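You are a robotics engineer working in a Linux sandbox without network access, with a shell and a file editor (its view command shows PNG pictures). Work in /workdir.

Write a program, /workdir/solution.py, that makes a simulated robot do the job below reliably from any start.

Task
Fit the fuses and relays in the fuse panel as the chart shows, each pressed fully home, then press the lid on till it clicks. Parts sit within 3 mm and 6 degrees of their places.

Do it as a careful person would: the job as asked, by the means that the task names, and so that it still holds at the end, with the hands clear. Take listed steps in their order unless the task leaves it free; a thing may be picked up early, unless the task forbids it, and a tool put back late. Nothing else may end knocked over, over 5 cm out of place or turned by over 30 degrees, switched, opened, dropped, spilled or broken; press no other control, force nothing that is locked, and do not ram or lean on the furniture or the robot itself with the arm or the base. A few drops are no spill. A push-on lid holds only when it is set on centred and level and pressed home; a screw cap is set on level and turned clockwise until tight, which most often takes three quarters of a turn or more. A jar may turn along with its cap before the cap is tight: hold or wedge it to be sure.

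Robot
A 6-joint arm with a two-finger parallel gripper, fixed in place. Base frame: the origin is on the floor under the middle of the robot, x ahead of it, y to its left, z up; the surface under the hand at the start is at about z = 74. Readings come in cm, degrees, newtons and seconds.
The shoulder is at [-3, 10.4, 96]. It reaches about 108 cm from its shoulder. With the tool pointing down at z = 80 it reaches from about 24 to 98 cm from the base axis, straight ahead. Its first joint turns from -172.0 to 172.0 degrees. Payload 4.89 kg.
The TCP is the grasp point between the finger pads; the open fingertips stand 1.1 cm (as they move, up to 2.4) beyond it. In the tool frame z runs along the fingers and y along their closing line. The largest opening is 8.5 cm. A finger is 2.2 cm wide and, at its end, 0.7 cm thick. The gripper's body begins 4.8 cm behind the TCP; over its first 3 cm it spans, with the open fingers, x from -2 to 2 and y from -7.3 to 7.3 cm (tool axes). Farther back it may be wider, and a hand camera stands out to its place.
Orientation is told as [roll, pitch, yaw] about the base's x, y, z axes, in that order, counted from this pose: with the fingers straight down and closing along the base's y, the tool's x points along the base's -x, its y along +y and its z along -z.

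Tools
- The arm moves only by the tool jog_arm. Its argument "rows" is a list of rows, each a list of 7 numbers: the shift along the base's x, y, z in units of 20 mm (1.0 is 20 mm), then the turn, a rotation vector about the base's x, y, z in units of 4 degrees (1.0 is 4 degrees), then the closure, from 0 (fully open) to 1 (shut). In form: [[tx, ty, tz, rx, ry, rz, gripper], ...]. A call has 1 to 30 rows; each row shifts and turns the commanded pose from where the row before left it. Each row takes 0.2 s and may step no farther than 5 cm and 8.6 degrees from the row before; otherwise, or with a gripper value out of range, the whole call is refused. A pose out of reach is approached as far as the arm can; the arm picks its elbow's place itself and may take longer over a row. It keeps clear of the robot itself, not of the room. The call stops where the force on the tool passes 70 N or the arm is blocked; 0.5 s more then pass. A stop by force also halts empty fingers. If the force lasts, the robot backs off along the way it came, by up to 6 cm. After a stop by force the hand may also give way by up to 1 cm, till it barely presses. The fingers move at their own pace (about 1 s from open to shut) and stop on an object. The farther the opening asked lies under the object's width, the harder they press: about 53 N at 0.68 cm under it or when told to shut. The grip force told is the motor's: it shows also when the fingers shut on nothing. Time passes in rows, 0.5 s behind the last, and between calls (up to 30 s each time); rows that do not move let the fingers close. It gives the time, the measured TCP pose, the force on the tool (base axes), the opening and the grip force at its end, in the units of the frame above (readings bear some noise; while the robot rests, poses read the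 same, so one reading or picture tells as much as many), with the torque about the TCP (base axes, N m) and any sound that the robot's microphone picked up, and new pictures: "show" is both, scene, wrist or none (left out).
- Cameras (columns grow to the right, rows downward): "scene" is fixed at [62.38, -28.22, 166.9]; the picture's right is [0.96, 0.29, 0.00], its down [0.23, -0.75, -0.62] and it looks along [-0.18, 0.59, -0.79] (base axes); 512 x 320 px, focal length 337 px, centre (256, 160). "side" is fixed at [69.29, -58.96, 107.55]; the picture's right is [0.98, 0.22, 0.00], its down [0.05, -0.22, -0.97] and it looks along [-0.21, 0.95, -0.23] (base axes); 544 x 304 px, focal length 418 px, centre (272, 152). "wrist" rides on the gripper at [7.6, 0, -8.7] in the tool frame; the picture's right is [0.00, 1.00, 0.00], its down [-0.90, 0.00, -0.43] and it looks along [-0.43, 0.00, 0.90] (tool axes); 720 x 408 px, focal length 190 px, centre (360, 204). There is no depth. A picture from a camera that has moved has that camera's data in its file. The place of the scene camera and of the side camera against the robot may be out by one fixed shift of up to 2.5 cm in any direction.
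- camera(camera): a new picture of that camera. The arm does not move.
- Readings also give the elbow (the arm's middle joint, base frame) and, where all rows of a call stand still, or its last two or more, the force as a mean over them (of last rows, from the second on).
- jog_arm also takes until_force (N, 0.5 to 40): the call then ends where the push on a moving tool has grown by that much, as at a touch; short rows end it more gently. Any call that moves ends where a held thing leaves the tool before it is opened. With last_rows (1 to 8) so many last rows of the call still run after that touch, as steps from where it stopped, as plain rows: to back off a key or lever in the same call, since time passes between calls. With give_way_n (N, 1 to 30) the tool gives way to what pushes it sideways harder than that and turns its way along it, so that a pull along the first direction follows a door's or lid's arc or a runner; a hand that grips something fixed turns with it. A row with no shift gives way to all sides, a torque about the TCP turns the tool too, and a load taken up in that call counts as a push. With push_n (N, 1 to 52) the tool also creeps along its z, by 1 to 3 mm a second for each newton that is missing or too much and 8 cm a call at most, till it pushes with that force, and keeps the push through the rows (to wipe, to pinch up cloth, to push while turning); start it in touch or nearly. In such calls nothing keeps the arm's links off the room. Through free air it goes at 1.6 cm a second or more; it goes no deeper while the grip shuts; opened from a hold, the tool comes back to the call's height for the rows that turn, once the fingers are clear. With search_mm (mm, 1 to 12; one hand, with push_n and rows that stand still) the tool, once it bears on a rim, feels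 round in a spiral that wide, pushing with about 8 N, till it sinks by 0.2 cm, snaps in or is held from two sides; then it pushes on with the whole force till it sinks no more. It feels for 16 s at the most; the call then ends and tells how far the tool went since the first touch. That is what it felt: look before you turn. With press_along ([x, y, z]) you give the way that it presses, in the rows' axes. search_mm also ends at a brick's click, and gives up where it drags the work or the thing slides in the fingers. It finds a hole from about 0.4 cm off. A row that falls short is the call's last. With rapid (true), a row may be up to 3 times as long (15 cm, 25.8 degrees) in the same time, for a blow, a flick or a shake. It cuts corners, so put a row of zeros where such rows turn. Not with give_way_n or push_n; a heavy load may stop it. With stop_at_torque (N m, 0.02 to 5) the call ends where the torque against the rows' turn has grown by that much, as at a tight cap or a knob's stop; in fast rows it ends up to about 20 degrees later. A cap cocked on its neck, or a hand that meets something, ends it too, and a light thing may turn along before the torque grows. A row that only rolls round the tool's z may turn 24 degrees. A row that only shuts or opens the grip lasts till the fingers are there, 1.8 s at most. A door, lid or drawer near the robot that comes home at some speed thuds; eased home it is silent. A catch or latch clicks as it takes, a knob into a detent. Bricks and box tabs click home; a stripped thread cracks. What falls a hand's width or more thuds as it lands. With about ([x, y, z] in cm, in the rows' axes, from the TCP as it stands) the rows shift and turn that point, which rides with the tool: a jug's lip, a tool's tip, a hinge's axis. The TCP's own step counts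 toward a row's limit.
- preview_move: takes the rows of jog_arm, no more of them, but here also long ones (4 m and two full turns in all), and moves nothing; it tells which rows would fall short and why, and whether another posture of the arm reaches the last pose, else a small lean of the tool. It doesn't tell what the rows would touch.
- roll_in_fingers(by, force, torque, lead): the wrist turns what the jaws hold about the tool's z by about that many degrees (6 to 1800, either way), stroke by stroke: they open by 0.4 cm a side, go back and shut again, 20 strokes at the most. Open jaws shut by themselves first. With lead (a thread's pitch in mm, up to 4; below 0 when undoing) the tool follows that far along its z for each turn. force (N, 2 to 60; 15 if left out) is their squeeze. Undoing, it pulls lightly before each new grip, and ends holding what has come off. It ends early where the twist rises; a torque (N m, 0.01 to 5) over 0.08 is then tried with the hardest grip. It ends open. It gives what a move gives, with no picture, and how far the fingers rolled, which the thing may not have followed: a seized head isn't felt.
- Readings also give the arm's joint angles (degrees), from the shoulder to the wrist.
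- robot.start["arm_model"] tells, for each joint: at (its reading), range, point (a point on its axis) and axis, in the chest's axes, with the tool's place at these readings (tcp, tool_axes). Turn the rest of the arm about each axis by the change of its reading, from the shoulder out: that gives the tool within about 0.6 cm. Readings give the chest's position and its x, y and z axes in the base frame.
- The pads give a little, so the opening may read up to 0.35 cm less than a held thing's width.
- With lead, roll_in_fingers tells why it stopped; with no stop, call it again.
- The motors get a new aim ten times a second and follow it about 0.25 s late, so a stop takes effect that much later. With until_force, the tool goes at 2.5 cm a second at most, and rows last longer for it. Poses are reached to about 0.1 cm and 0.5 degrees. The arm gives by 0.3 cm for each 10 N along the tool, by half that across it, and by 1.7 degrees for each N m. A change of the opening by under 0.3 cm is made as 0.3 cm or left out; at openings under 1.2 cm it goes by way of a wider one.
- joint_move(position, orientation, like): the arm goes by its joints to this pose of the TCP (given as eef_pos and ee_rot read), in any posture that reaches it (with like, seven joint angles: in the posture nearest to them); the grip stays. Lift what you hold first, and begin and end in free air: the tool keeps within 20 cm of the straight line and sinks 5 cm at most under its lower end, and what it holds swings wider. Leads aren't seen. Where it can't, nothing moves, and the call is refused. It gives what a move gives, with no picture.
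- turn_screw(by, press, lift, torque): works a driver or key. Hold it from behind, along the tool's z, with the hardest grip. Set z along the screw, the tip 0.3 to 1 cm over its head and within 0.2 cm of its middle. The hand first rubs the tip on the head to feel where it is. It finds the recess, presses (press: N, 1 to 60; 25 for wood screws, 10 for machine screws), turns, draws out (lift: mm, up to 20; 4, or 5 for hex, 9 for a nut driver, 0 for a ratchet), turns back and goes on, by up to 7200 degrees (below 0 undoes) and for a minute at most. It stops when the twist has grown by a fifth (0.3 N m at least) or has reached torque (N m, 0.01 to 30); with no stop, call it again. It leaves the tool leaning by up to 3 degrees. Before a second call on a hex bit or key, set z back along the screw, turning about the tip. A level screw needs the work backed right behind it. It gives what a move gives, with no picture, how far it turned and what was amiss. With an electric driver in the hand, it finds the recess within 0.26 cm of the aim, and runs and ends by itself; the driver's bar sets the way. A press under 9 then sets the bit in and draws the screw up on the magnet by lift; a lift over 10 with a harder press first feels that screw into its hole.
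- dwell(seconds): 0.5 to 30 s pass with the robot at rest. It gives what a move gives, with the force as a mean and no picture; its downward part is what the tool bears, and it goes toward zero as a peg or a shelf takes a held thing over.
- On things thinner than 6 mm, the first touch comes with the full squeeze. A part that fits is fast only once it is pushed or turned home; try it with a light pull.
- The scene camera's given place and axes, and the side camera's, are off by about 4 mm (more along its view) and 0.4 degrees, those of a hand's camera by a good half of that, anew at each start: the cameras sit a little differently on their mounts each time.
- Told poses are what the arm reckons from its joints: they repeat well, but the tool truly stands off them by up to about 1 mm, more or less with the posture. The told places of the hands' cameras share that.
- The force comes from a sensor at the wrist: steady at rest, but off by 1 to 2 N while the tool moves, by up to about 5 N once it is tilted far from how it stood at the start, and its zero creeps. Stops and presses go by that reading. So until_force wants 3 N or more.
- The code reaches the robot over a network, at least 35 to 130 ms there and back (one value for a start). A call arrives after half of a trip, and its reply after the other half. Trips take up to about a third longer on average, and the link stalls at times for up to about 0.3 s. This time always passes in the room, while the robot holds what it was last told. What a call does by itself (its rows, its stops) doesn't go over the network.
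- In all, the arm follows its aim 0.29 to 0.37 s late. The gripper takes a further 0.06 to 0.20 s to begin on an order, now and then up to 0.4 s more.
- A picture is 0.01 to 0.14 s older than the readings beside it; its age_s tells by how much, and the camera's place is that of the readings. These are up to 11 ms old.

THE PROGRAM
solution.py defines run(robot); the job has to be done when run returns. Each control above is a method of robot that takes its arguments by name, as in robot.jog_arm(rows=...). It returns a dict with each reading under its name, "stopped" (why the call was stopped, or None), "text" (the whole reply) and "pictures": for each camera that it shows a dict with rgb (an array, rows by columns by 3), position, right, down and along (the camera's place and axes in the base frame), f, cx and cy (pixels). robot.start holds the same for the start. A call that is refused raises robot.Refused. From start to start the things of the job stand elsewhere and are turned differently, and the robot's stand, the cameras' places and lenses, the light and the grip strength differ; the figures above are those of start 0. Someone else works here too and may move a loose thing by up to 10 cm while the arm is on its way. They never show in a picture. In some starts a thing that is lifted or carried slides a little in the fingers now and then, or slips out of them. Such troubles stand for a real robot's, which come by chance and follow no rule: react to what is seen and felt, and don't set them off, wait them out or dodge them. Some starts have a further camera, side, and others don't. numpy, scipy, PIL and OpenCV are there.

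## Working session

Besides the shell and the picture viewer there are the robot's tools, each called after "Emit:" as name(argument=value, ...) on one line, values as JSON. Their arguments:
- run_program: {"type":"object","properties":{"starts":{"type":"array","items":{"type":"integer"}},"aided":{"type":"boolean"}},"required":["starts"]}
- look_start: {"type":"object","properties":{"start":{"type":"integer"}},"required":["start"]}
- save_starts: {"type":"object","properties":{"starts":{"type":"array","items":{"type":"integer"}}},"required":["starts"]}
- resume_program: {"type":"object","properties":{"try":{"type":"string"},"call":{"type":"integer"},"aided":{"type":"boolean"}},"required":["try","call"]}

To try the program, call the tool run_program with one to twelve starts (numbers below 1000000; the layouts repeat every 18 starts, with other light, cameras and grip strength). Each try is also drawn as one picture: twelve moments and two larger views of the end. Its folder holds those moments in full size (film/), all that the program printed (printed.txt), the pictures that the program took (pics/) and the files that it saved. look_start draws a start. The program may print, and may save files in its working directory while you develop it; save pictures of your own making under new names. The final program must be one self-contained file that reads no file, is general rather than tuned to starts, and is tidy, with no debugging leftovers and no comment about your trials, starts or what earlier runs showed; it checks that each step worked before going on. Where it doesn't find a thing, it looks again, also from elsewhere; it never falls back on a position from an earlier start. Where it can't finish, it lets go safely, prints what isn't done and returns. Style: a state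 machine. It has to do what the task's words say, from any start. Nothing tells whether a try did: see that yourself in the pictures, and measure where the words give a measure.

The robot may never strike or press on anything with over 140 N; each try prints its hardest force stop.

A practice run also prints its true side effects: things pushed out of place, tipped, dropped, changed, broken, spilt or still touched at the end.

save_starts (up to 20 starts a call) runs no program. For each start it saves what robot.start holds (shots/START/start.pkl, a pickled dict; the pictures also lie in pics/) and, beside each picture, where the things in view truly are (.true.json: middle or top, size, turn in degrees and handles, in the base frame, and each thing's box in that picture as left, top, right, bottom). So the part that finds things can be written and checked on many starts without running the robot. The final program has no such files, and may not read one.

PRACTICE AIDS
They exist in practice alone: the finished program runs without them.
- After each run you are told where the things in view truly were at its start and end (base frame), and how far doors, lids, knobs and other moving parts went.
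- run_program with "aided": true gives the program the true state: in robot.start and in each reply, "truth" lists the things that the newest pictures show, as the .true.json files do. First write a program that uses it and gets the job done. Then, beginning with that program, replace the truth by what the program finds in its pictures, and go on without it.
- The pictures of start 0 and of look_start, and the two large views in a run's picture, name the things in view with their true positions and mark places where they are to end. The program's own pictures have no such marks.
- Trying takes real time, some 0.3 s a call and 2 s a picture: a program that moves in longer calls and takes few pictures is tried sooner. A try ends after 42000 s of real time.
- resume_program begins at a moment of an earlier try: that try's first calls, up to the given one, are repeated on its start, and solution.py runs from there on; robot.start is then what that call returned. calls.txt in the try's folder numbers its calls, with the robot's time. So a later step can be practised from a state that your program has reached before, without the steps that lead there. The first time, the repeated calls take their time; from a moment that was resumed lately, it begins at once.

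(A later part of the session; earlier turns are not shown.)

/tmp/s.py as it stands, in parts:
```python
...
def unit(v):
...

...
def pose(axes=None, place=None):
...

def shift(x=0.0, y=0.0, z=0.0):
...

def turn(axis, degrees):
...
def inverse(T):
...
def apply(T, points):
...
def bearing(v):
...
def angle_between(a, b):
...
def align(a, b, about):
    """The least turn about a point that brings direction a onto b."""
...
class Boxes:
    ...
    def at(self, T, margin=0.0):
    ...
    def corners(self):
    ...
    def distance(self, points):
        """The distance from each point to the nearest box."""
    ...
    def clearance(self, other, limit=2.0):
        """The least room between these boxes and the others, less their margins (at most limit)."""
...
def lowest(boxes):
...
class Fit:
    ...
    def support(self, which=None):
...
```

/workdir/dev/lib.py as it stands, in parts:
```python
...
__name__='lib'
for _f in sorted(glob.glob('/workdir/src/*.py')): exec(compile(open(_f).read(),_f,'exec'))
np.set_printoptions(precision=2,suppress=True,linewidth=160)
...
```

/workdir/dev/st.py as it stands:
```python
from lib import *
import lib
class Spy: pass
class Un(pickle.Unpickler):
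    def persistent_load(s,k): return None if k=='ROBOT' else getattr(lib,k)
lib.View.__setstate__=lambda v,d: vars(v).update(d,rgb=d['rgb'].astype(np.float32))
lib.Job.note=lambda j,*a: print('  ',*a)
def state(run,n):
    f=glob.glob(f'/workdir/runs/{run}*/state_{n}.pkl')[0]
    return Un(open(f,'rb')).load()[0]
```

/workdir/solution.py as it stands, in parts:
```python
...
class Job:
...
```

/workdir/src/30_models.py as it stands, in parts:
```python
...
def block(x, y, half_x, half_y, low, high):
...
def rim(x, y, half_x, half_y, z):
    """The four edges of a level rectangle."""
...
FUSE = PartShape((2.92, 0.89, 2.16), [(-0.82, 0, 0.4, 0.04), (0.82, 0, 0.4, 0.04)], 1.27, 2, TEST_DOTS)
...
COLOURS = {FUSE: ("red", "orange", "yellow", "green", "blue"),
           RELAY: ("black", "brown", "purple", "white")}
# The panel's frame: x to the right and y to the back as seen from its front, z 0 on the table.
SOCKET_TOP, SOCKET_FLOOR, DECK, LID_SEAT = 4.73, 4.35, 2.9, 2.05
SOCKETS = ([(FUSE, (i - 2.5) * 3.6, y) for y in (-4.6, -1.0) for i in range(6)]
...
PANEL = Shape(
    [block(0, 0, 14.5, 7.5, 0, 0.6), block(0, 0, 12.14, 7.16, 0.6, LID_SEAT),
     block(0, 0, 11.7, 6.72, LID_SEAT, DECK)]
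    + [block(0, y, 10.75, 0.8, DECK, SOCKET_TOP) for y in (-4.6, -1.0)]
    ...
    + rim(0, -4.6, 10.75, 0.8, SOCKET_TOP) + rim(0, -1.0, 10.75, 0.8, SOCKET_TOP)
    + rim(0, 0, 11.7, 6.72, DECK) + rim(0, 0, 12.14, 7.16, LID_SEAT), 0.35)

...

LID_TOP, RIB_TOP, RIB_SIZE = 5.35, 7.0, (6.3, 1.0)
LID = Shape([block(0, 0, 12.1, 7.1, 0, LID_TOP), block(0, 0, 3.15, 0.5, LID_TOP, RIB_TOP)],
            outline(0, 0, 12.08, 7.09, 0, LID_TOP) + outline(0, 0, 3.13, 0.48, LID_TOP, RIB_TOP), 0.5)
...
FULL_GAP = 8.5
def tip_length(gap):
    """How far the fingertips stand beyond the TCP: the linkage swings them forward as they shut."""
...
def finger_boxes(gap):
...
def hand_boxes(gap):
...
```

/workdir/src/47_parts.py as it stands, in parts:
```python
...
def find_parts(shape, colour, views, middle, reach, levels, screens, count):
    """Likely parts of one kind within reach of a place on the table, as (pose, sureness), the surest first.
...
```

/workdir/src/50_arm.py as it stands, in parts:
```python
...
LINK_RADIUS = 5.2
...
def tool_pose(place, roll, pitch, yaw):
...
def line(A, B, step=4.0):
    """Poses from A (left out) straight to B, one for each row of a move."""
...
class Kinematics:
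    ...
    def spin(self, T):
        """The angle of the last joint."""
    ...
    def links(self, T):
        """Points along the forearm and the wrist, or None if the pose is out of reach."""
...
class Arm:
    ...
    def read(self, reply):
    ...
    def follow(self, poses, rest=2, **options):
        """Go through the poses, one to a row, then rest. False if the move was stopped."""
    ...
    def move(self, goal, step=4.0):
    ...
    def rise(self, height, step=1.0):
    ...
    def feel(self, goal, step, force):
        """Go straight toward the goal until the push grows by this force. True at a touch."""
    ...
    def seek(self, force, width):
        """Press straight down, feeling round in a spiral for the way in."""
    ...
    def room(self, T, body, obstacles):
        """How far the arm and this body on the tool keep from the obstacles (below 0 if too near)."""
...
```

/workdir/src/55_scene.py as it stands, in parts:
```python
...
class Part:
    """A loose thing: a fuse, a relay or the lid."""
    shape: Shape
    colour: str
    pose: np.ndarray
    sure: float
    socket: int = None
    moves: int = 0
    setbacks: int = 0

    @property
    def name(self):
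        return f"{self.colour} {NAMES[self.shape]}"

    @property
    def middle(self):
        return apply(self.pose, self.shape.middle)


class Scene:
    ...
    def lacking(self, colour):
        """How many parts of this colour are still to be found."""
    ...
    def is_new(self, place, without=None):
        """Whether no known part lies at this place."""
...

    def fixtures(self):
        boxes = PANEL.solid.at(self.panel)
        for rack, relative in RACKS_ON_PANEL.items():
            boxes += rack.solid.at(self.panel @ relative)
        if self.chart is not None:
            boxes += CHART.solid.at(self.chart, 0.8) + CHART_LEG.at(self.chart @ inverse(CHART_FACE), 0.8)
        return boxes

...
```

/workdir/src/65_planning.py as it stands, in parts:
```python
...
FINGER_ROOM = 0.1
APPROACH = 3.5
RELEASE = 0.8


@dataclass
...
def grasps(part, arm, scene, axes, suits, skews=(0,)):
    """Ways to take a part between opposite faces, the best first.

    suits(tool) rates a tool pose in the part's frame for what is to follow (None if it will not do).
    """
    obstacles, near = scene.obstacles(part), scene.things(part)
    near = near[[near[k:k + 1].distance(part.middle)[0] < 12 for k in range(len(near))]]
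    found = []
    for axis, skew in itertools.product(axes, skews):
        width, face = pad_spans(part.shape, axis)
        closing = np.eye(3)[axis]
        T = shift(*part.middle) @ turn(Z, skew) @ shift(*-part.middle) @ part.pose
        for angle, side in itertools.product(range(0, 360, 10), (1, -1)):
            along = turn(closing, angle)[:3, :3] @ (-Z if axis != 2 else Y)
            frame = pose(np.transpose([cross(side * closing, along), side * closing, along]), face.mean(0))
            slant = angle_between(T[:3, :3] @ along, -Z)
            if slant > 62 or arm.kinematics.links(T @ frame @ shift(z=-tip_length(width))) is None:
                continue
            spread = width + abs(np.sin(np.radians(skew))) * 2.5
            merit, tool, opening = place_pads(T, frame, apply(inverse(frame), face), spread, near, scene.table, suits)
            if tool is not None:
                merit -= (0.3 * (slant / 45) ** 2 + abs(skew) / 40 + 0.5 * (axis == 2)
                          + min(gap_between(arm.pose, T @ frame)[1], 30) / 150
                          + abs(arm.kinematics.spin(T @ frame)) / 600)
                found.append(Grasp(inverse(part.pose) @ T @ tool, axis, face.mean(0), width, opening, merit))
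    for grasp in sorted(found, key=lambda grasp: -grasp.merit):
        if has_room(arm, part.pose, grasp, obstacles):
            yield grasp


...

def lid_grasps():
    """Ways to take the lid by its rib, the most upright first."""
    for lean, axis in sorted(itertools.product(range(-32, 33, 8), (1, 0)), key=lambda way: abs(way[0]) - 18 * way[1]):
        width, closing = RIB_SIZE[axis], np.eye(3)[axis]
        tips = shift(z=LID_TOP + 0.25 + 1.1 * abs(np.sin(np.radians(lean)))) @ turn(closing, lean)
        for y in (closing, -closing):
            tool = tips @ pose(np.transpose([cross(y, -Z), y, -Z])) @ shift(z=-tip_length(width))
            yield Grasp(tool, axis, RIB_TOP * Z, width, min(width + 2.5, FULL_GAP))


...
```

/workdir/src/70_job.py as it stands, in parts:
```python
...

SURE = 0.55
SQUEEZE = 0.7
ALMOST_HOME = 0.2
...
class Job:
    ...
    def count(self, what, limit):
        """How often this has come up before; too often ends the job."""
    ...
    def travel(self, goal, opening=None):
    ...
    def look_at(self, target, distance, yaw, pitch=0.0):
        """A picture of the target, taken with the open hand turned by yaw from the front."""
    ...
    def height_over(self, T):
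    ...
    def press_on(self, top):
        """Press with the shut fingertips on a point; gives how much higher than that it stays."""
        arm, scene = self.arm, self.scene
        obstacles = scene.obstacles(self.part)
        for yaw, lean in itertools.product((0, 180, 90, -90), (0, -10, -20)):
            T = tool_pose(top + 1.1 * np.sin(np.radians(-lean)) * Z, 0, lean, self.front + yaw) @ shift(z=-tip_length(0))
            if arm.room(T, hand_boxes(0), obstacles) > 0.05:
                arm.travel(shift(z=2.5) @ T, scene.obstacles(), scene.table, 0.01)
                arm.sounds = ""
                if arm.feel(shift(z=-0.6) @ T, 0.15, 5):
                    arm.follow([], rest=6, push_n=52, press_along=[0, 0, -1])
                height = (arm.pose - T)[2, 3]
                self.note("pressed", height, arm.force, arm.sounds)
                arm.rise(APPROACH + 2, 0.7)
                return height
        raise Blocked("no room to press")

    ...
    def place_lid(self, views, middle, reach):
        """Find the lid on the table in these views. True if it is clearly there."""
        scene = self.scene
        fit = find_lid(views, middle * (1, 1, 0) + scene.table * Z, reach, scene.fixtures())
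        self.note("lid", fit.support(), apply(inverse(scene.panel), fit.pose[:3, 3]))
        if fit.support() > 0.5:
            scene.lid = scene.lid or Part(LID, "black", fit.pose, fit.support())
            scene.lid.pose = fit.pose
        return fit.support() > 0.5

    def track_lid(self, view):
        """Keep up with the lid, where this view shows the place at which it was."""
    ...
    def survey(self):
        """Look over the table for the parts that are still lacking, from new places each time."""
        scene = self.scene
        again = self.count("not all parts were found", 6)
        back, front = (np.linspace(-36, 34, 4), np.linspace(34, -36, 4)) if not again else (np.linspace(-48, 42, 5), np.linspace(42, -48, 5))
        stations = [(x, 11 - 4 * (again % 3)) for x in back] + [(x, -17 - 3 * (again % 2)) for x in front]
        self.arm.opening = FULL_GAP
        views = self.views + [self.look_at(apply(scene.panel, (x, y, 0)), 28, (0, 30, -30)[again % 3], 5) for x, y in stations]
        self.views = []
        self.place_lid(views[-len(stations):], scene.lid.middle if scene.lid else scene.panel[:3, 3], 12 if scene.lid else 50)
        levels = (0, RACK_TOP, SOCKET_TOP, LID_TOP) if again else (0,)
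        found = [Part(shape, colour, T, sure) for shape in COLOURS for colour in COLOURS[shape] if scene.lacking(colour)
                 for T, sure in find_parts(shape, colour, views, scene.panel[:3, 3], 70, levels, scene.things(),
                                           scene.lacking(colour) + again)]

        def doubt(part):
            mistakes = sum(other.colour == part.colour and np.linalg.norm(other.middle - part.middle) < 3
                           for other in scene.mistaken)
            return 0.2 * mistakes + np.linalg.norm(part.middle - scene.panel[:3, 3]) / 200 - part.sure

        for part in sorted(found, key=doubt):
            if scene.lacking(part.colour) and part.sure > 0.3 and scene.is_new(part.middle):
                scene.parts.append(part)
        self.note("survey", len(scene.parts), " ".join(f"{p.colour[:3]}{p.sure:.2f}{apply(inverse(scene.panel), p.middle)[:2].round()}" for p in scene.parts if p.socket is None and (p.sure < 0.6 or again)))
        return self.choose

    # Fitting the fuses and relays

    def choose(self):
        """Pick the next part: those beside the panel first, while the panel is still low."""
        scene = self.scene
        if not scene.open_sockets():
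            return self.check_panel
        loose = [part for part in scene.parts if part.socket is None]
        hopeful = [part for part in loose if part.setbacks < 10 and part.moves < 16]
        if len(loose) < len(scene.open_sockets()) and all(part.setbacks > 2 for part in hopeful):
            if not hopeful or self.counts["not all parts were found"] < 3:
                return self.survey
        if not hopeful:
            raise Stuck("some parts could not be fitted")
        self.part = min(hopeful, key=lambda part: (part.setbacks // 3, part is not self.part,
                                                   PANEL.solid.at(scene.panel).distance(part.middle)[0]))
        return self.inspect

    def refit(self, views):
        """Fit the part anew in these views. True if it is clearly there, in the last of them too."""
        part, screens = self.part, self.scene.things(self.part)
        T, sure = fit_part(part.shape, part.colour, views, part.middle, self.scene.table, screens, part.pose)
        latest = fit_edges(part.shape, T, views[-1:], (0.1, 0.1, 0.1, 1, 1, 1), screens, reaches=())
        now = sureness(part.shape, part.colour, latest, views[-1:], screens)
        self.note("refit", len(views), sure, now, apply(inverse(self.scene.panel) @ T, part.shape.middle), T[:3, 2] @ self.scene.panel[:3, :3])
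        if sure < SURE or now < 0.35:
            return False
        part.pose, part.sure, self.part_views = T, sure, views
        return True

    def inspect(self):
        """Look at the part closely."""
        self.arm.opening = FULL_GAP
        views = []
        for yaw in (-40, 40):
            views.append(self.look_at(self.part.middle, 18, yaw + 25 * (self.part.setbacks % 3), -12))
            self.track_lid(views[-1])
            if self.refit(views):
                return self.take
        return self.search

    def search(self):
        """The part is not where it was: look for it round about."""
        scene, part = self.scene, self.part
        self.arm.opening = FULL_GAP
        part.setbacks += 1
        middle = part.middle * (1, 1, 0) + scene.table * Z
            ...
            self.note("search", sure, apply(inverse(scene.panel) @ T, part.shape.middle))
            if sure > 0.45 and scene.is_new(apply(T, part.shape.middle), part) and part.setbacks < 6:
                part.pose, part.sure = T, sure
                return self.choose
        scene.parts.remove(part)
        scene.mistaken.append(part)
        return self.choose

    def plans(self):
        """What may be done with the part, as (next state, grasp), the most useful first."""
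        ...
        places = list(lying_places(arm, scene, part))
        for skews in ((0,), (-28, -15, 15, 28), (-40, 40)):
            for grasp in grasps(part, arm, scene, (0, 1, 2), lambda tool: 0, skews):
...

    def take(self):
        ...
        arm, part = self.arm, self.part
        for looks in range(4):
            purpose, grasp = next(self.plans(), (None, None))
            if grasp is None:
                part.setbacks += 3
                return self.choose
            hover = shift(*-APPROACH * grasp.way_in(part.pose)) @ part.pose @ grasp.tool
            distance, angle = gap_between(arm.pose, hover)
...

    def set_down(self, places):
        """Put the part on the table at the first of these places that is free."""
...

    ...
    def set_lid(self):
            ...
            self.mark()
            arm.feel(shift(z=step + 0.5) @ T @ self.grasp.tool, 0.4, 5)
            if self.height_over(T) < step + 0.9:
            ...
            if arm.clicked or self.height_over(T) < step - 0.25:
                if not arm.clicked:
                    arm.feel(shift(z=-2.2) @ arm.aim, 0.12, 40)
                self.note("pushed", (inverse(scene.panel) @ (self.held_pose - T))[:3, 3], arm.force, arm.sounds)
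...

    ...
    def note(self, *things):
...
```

```bash
cd /workdir && python3 - <<'E'
def sub(p,a,b,n=1):
    s=open(p).read(); assert s.count(a)>=1,(p,a); 
    if n: assert s.count(a)==n,(p,a,s.count(a))
    open(p,'w').write(s.replace(a,b))
M='src/30_models.py'
sub(M,"SOCKET_TOP, SOCKET_FLOOR, DECK, LID_SEAT = 4.73, 4.35, 2.9, 2.05","SOCKET_TOP, SOCKET_FLOOR, DECK, LID_SEAT, LEDGE = 4.73, 4.35, 2.9, 2.35, 2.05")
sub(M,"0.6, LID_SEAT),\n     block(0, 0, 11.7, 6.72, LID_SEAT, DECK)]","0.6, LEDGE),\n     block(0, 0, 11.7, 6.72, LEDGE, DECK)]")
sub(M,"rim(0, 0, 12.14, 7.16, LID_SEAT)","rim(0, 0, 12.14, 7.16, LEDGE)")
sub(M,"5.35, 7.0, (6.3, 1.0)","5.35, 7.0, (6.3, 1.2)")
S='src/55_scene.py'
sub(S,'''    sure: float
    socket: int = None
''','''    seen: bool = False
    socket: int = None
''')
sub(S,'''"""A loose thing: a fuse, a relay or the lid."""''','''"""A loose thing: a fuse, a relay or the lid. It counts as seen once a close look has borne it out."""''')
sub(S,'''    def fixtures(self):''','''    def forget(self, part):
        self.parts.remove(part)
        self.mistaken.append(part)

    def fixtures(self):''')
P='src/65_planning.py'
sub(P,'''RELEASE = 0.8
''','''RELEASE = 0.8
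FORK = 0.7
''')
sub(P,'''            if slant > 62 or arm''','''            if slant > (25 if skew or axis == 2 else 62) or arm''')
sub(P,'''def lid_grasps():''','''def rakes(part, arm, scene):
    """Ways to rake a part over the table to a handier place, as (tool pose, stroke), the best first."""
    things, obstacles = scene.things(part), scene.obstacles(part)
    solid, fingers, body = part.shape.solid.at(part.pose), finger_boxes(FORK), hand_boxes(FORK)
    tight = min(0.1, solid.clearance(things) - 0.1)

    def handiness(place):
        return min(things.distance(place)[0], 7) - max(0, np.linalg.norm((place - arm.kinematics.base)[:2]) - 80) / 2

    strokes = [apply(turn(Z, heading), length * X) for heading in range(0, 360, 15) for length in (5, 10)]
    for stroke in sorted(strokes, key=lambda stroke: np.linalg.norm(stroke) / 5 - handiness(part.middle + stroke)):
        shares = np.linspace(0, 1, 8)
        if handiness(part.middle + stroke) < handiness(part.middle) - 1 or any(
                solid.at(shift(*share * stroke)).clearance(things) < tight for share in shares):
            continue
        for lean, yaw in itertools.product((0, 20, 35, 45, 52), (180, 0, 160, 200)):
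            T = tool_pose(part.middle, 0, -lean, bearing(stroke) + yaw) @ shift(z=-tip_length(FORK))
            T = shift(z=scene.table + 1.5 * FINGER_ROOM - lowest(fingers.at(T))) @ T
            back = np.zeros(3)
            while fingers.at(shift(*back) @ T).clearance(solid) < 0.35:
                back -= 0.2 * unit(stroke)
            T = shift(*back) @ T
            stations = [share * stroke for share in shares] + [up * Z for up in (1, 2, APPROACH)]
            if all(arm.room(shift(*step) @ T, body, obstacles) > 0.5 * FINGER_ROOM for step in stations):
                yield T, stroke


def lid_grasps():''')
J='src/70_job.py'
sub(J,'Part(LID, "black", fit.pose, fit.support())','Part(LID, "black", fit.pose)')
s=open(J).read()
a=s.index("        found = [Part(shape, colour, T, sure)"); b=s.index("    # Fitting the fuses and relays")
s=s[:a]+'''        found = [(Part(shape, colour, T), sure) for shape in COLOURS for colour in COLOURS[shape] if scene.lacking(colour)
                 for T, sure in find_parts(shape, colour, views, scene.panel[:3, 3], 70, levels, scene.things(),
                                           scene.lacking(colour) + again) if sure > 0.3]

        def doubt(part, sure):
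            mistakes = sum(other.colour == part.colour and np.linalg.norm(other.middle - part.middle) < 3
                           for other in scene.mistaken)
            return 0.2 * mistakes + np.linalg.norm(part.middle - scene.panel[:3, 3]) / 200 - sure

        for part, sure in sorted(found, key=lambda pair: doubt(*pair)):
            if scene.lacking(part.colour) and scene.is_new(part.middle):
                scene.parts.append(part)
                self.note("found", part.name, sure, apply(inverse(scene.panel), part.middle)[:2].round()) if sure < 0.6 or again else 0
        return self.choose

'''+s[b:]
a=s.index("        loose = [part for part in scene.parts if part.socket is None]"); b=s.index("        if len(loose) < len(")
s=s[:a]+'''        for part in [part for part in scene.parts if part.setbacks > 2 and not part.seen]:
            scene.forget(part)
        loose = [part for part in scene.parts if part.socket is None]
        hopeful = [part for part in loose if part.setbacks < 12 and part.moves < 18]
'''+s[b:]
open(J,'w').write(s)
sub(J,'''        if sure < SURE or now < 0.35:
            return False
        part.pose, part.sure, self.part_views = T, sure, views
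''','''        if sure < (0.48 if len(views) > 1 else 0.58) or now < 0.3:
            return False
        part.pose, part.seen, self.part_views = T, True, views
''')
sub(J,"SURE = 0.55\n","")
sub(J,'''        """Look at the part closely."""
        self.arm.opening = FULL_GAP
        views = []
        for yaw in (-40, 40):
            views.append(self.look_at(self.part.middle, 18, yaw + 25 * (self.part.setbacks % 3), -12))
            self.track_lid(views[-1])
            if self.refit(views):
                return self.take
''','''        """Look at the part closely: from two sides, unless it is a fuse that shows clearly at once."""
        part, views = self.part, []
        self.arm.opening = FULL_GAP
        for yaw in (-40, 40):
            views.append(self.look_at(part.middle, 18, yaw + 25 * (part.setbacks % 3), -12))
            self.track_lid(views[-1])
            if (len(views) > 1 or part.shape is FUSE and not part.setbacks) and self.refit(views):
                return self.take
''')
sub(J,'''            if sure > 0.45 and scene.is_new(apply(T, part.shape.middle), part) and part.setbacks < 6:
                part.pose, part.sure = T, sure
                return self.choose
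        scene.parts.remove(part)
        scene.mistaken.append(part)
''','''            if sure > 0.45 and scene.is_new(apply(T, part.shape.middle), part) and part.setbacks < 8:
                part.pose = T
                return self.choose
        scene.forget(part)
''')
sub(J,'''        for skews in ((0,), (-28, -15, 15, 28), (-40, 40)):''','''        for skews in ((0,), (-28, -15, 15, 28)) + ((-40, 40),) * (part.setbacks > 2):''')
sub(J,'''        for looks in range(4):
            purpose, grasp = next(self.plans(), (None, None))
            if grasp is None:
                part.setbacks += 3
                return self.choose
''','''        for looks in range(4):
            purpose, grasp = next(self.plans(), (None, None))
            if grasp is None:
                part.setbacks += 1
                return self.rake if len(self.part_views) > 1 else self.choose
''')
sub(J,'''    def set_down(self, places):''','''    def rake(self):
        """No grasp fits the part where it lies: push it to a handier place with the fingertips."""
        arm, scene, part = self.arm, self.scene, self.part
        on_table = lowest(part.shape.solid.at(part.pose)) < scene.table + 0.4
        start, stroke = next(rakes(part, arm, scene), (None, None)) if on_table else (None, None)
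        if start is None:
            part.setbacks += 2
            return self.choose
        self.note("rake", stroke, angle_between(start[:3, 2], -Z))
        self.travel(shift(z=APPROACH) @ start, FORK)
        arm.move(shift(z=1.6) @ start, 1.0)
        if arm.feel(start, 0.15, 4):
            arm.rise(0.2)
        if (arm.pose - start)[2, 3] < 0.5:
            arm.feel(shift(*stroke) @ arm.aim, 0.5, 8)
            part.pose = shift(*(arm.pose - start)[:2, 3]) @ part.pose
            arm.move(shift(*-0.5 * unit(stroke)) @ arm.aim)
        arm.rise(APPROACH)
        return self.choose

    def set_down(self, places):''')
s=open(J).read()
a=s.index("            arm.feel(shift(z=step + 0.5) @ T @ self.grasp.tool, 0.4, 5)"); b=s.index("                if not arm.clicked:\n                    arm.feel(shift(z=-2.2) @ arm.aim, 0.12, 40)")
s=s[:a]+'''            if not arm.feel(shift(z=step + 0.6) @ T @ self.grasp.tool, 0.4, 5):
                arm.feel(shift(z=-0.5) @ T @ self.grasp.tool, 0.12, 5)
            self.note("touch", (inverse(scene.panel) @ (self.held_pose - T))[:3, 3], arm.sounds)
            if step / 2 < self.height_over(T) < step + 0.4:
                arm.seek(20, width)
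                self.note("sought", (inverse(scene.panel) @ (self.held_pose - T))[:3, 3], arm.force, arm.sounds)
            if self.height_over(T) < step - 0.15:
'''+s[b:]
open(J,'w').write(s)
E
sed -n '/def set_lid/,/def check_lid/p' src/70_job.py
cd dev; cat > v15.py <<'E'
from st import *
j=state('013_start8',586); arm,scene=j.arm,j.scene
P=scene.panel
for c in ((34.2,18.67,.43),(36.2,21.3,.43),(16.65,3.07,.43)):
    c=apply(P,c)
    part=min([p for p in scene.parts if p.socket is None],key=lambda p:np.linalg.norm(p.middle-c)); 
    up=part.pose[:3,1]*np.sign(part.pose[2,1]); part.pose=align(up,Z,part.middle)@part.pose; part.pose=shift(*c-part.middle)@part.pose
    j.part=part; t=time.time(); pl=next(j.plans(),None); print(part.name,part.middle,pl and (pl[0].__name__,pl[1].axis,pl[1].opening),time.time()-t); t=time.time()
    for T,st in itertools.islice(rakes(part,arm,scene),3): print('  ',st,bearing(st),angle_between(T[:3,2],-Z),bearing(-T[:3,0]),T[:3,3],time.time()-t)
E
python3 v15.py
```

```text
    def set_lid(self):
        """Set the lid on the panel, centred and level, and push it down."""
        arm, scene = self.arm, self.scene
        step = DECK - LID_SEAT
        for width in (0.4, 0.7):
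            T = self.free_place(self.grasp, [scene.panel @ shift(z=LID_SEAT) @ turn(Z, way) for way in (0, 180)])
            if T is None:
                break
            self.travel(shift(z=6.5) @ T @ self.grasp.tool)
            if not self.measure_hold(arm.picture()):
                break
            arm.move(shift(z=6.5) @ T @ self.grasp.tool, 1.0)
            arm.sounds = ""
            self.mark()
            if not arm.feel(shift(z=step + 0.6) @ T @ self.grasp.tool, 0.4, 5):
                arm.feel(shift(z=-0.5) @ T @ self.grasp.tool, 0.12, 5)
            self.note("touch", (inverse(scene.panel) @ (self.held_pose - T))[:3, 3], arm.sounds)
            if step / 2 < self.height_over(T) < step + 0.4:
                arm.seek(20, width)
                self.note("sought", (inverse(scene.panel) @ (self.held_pose - T))[:3, 3], arm.force, arm.sounds)
            if self.height_over(T) < step - 0.15:
                if not arm.clicked:
                    arm.feel(shift(z=-2.2) @ arm.aim, 0.12, 40)
                self.note("pushed", (inverse(scene.panel) @ (self.held_pose - T))[:3, 3], arm.force, arm.sounds)
                self.let_go()
                return self.check_lid
            arm.rise(6)
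        return self.put_back

    def check_lid(self):
green fuse [108.08  25.11  74.45] None 0.08615827560424805
green fuse [111.35  25.56  74.45] None 0.08529424667358398
red fuse [84.63 26.44 74.45] ('lay', 2, np.float64(4.63)) 0.6132078170776367
   [-3.54 -3.54  0.  ] -135.00000000000003 0.0 44.99999999999997 [86.61 28.42 76.55] 0.012284278869628906
   [-3.54 -3.54  0.  ] -135.00000000000003 0.0 -135.00000000000003 [86.61 28.42 76.55] 0.019323110580444336
   [-3.54 -3.54  0.  ] -135.00000000000003 0.0 24.999999999999975 [86.61 28.42 76.55] 0.027934789657592773
```

```bash
cd /workdir/dev && cat > v13.py <<'E'
from st import *
j=state('013_start8',586); arm,scene=j.arm,j.scene
P=scene.panel
c=apply(P,(34.2,18.67,.43))
part=min(scene.parts,key=lambda p:np.linalg.norm(p.middle-c))
obs=scene.obstacles(part); th=scene.things(part)
for beyond,up in ((0,.89),(2.5,0.15),(3.3,0.15)):
  print('beyond',beyond)
  for az in range(10,61,10):
    row=[]
    for sl in (35,40,45,50,55,60):
        T=tool_pose(c+beyond*apply(turn(Z,az),X),0,-sl,az)@shift(z=-2.36)
        T=shift(z=scene.table+up-lowest(finger_boxes(.7).at(T)))@T
        L=arm.kinematics.links(T); L2=arm.kinematics.links(shift(z=3.5)@T)
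        row.append(('--' if L is None else f'{min(obs.distance(L).min()-LINK_RADIUS,9):4.1f}/{hand_boxes(.7).at(T).clearance(th):4.1f}/{hand_boxes(.7).at(T).clearance(obs[-1:]):4.1f}').rjust(15))
    print(az,' '.join(row))
E
python3 v13.py
```

```text
beyond 0
10   7.4/-1.7/ 0.9   5.3/-1.5/ 0.9   3.4/-1.2/ 0.9   1.9/-1.0/ 0.9  -0.0/-1.6/ 0.0  -2.1/-2.4/-1.1
20   8.8/-0.9/ 0.9   6.9/-0.5/ 0.9   4.6/-0.2/ 0.9   2.1/-0.6/ 0.9  -0.3/-1.7/ 0.0  -2.8/-2.8/-1.1
30   9.0/ 0.1/ 0.9   7.3/ 0.5/ 0.9   5.0/ 0.6/ 0.9   2.6/-0.6/ 0.9   0.3/-1.7/ 0.0  -1.8/-2.8/-1.1
40              --   8.0/ 1.5/ 0.9   5.7/ 0.6/ 0.9   3.4/-0.1/ 0.9   1.2/-0.3/ 0.0  -1.1/-0.3/-1.1
50              --              --              --   4.5/ 1.1/ 0.9   2.4/ 0.2/ 0.0   0.4/ 0.3/-1.1
60              --              --              --              --              --              --
beyond 2.5
10              --              --              --   1.2/-2.6/ 0.1  -1.2/-2.7/-0.7  -3.6/-2.9/-1.8
20              --              --              --   1.4/-2.1/ 0.1  -1.1/-2.0/-0.7  -3.6/-2.1/-1.8
30              --              --              --   1.8/-1.3/ 0.1  -0.8/-1.7/-0.7  -3.4/-2.1/-1.8
40              --              --              --              --              --              --
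50              --              --              --              --              --              --
60              --              --              --              --              --              --
beyond 3.3
10              --              --              --              --  -1.2/-2.6/-0.7  -3.7/-2.8/-1.8
20              --              --              --              --  -1.1/-2.1/-0.7  -3.6/-2.2/-1.8
30              --              --              --              --              --              --
40              --              --              --              --              --              --
50              --              --              --              --              --              --
60              --              --              --              --              --              --
```

```bash
cd /workdir && cat > dev/ed.py <<'E'
def sub(p,a,b,n=1):
    p='/workdir/src/'+p if '/' not in p else p
    s=open(p).read(); assert s.count(a)>=1,(p,a)
    if n: assert s.count(a)==n,(p,a,s.count(a))
    open(p,'w').write(s.replace(a,b))
def between(p,a,b,new):
    p='/workdir/src/'+p if '/' not in p else p
    s=open(p).read(); i=s.index(a); k=s.index(b,i); open(p,'w').write(s[:i]+new+s[k:])
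M,S,P,J,A,V,F,PA,L='30_models.py 55_scene.py 65_planning.py 70_job.py 50_arm.py 40_vision.py 45_finding.py 47_parts.py 60_looking.py'.split()
E
cd dev; python3 - <<'E'
from ed import *
sub(P,"FORK = 0.7\n","SHUT = 0.01\n")
between(P,"def rakes(","def lid_grasps",'''def drags(part, arm, scene):
    """Ways to slide a part to a handier place with the fingertips on it, as (tool pose, stroke), the best first."""
    things, obstacles = scene.things(part), scene.obstacles(part)
    solid, body = part.shape.solid.at(part.pose), hand_boxes(SHUT)
    top = np.r_[part.middle[:2], solid.corners()[..., 2].max()]
    outward, tight = bearing(top - arm.kinematics.base), min(0.1, solid.clearance(things) - 0.1)
    shares = np.linspace(0, 1, 8)

    def handiness(stroke):
        radius = np.linalg.norm((top + stroke - arm.kinematics.base)[:2])
        return min(things.distance(top + stroke)[0], 7) - max(0, radius - 80) / 2 - np.linalg.norm(stroke) / 8

    def free(T, steps):
        return all(arm.room(shift(*step) @ T, body, obstacles) > 0.5 * FINGER_ROOM for step in steps)

    touches = [tool_pose(top, 0, -lean, outward + yaw) @ shift(-1.1 * (lean > 0), 0, -tip_length(SHUT)) @ turn(Z, flip)
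               for lean in (0, 20, 32, 40, 48) for yaw in (0, 15, -15, 30, -30, 45, -45, 90) for flip in (180, 0)]
    touches = [T for T in touches if abs(arm.kinematics.spin(T)) < 160 and free(T, np.outer((-0.2, 1.5, APPROACH), Z))]
    strokes = [apply(turn(Z, heading), length * X) for heading in range(0, 360, 15) for length in (4, 8, 14)]
    for stroke in sorted(strokes, key=handiness, reverse=True):
        if handiness(stroke) > handiness(0 * X) - 1.5 and all(
                solid.at(shift(*share * stroke)).clearance(things) > tight for share in shares):
            yield from ((T, stroke) for T in touches if free(T, np.outer(shares, stroke)))


''')
between(J,"    def rake(self):","    def set_down",'''    def drag(self):
        """No grasp fits the part where it lies: slide it to a handier place with the fingertips."""
        arm, part = self.arm, self.part
        touch, stroke = next(drags(part, arm, self.scene), (None, None))
        if touch is None:
            part.setbacks += 2
            return self.choose
        self.note("drag", stroke, angle_between(touch[:3, 2], -Z))
        self.travel(shift(z=APPROACH) @ touch, SHUT)
        arm.move(shift(z=1.4) @ touch, 1.0)
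        if arm.feel(shift(z=-0.4) @ touch, 0.15, 4):
            arm.follow(line(arm.aim, shift(*stroke) @ arm.aim, 0.5), push_n=8, press_along=[0, 0, -1])
            part.pose = shift(*(arm.pose - touch)[:2, 3]) @ part.pose
        arm.aim = arm.pose
        arm.rise(APPROACH)
        return self.choose

''')
sub(J,"return self.rake if","return self.drag if")
sub(J,"scene.table, 0.01)","scene.table, SHUT)")
sub(J,"@ shift(z=-tip_length(0))","@ shift(z=-tip_length(SHUT))")
sub(J,"hand_boxes(0)","hand_boxes(SHUT)")
E
sed -i 's/rakes(/drags(/' v15.py; python3 v15.py
```

```text
green fuse [108.08  25.11  74.45] None 0.08568859100341797
   [-2.   -3.46  0.  ] -120.00000000000001 48.0 -136.1729448991121 [107.34  24.4   77.3 ] 0.020838260650634766
   [-2.   -3.46  0.  ] -120.00000000000001 48.0 43.827055100887875 [107.34  24.4   77.3 ] 0.024622201919555664
   [-2.07 -7.73  0.  ] -105.0 48.0 -136.1729448991121 [107.34  24.4   77.3 ] 0.02886962890625
green fuse [111.35  25.56  74.45] None 0.0893254280090332
red fuse [84.63 26.44 74.45] ('lay', 2, np.float64(4.63)) 0.5959832668304443
   [-9.9 -9.9  0. ] -135.0 0.0 168.59826074534539 [84.63 26.44 77.25] 0.09642362594604492
   [-9.9 -9.9  0. ] -135.0 0.0 -11.401739254654625 [84.63 26.44 77.25] 0.10029411315917969
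   [-9.9 -9.9  0. ] -135.0 0.0 153.59826074534539 [84.63 26.44 77.25] 0.10738348960876465
```

```bash
cd /workdir/dev && cat > v13.py <<'E'
from st import *
j=state('013_start8',586); arm,scene=j.arm,j.scene
P=scene.panel
c=apply(P,(34.2,18.67,.43))
part=min(scene.parts,key=lambda p:np.linalg.norm(p.middle-c))
obs=scene.obstacles(part); th=scene.things(part)
print([(p.name,apply(inverse(P),p.middle)[:2].round()) for p in scene.parts if p.socket is None])
for c in (c,apply(P,(36.2,21.3,.43))):
  top=c+.45*Z; out=bearing(top-arm.kinematics.base)
  for yaw in (0,15,22,30,37,45):
    row=[]
    for lean in (32,40,44,48,52,56,62):
        T=tool_pose(top,0,-lean,out+yaw)@shift(-1.1,0,-2.36)@turn(Z,180)
        L=arm.kinematics.links(T)
        row.append(('--' if L is None else f'{min(obs.distance(L).min()-LINK_RADIUS,9):4.1f}/{hand_boxes(.01).at(T).clearance(th):4.1f}/{hand_boxes(.01).at(T).clearance(obs[-1:]):4.1f}').rjust(15))
    print(yaw,' '.join(row))
E
python3 v13.py
```

```text
[('red fuse', array([17.,  3.])), ('green fuse', array([ 14., -17.])), ('yellow fuse', array([37.,  0.])), ('green fuse', array([34., 19.])), ('white relay', array([-16., -19.]))]
0              --              --              --              --              --              --              --
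15              --   7.2/-0.2/ 0.9   5.4/ 0.1/ 0.9   3.4/ 0.4/ 0.9   1.5/ 0.6/ 0.9  -0.5/ 0.9/ 0.9  -2.9/ 0.1/ 0.9
22              --              --   5.8/ 0.7/ 0.9   3.9/ 1.0/ 0.9   2.0/ 1.3/ 0.9   0.1/ 1.3/ 0.9  -2.7/ 0.1/ 0.9
30              --              --              --   4.6/ 1.8/ 0.9   2.7/ 1.8/ 0.9   0.9/ 1.1/ 0.9  -1.4/ 0.8/ 0.9
37              --              --              --              --              --              --              --
45              --              --              --              --              --              --              --
0              --              --              --              --              --              --              --
15              --              --              --              --              --              --              --
22              --              --              --              --              --              --              --
30              --              --              --              --              --              --              --
37              --              --              --              --              --              --              --
45              --              --              --              --              --              --              --
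```

```bash
cd /workdir && cat > dev/opt.py <<'E'
def STOP(job, robot): return robot.clock > 5000
_let_go = Job.let_go
def let_go(job):
    if job.part.shape is LID and job.arm.clicked:
        arm = job.arm; arm.follow([], rest=3); z = arm.pose[2, 3]; f = arm.force; a = arm.aim
        t = arm.feel(shift(z=0.8) @ arm.aim, 0.06, 4); job.note('PULL', t, arm.pose[2, 3] - z, f, arm.force, arm.sounds); arm.move(a)
    _let_go(job)
Job.let_go = let_go
E
./build.sh dev/tail_log.py dev/tail_run.py dev/opt.py && python3 -m pyflakes solution.py 2>/dev/null | head
```

```text
2189 solution.py
```

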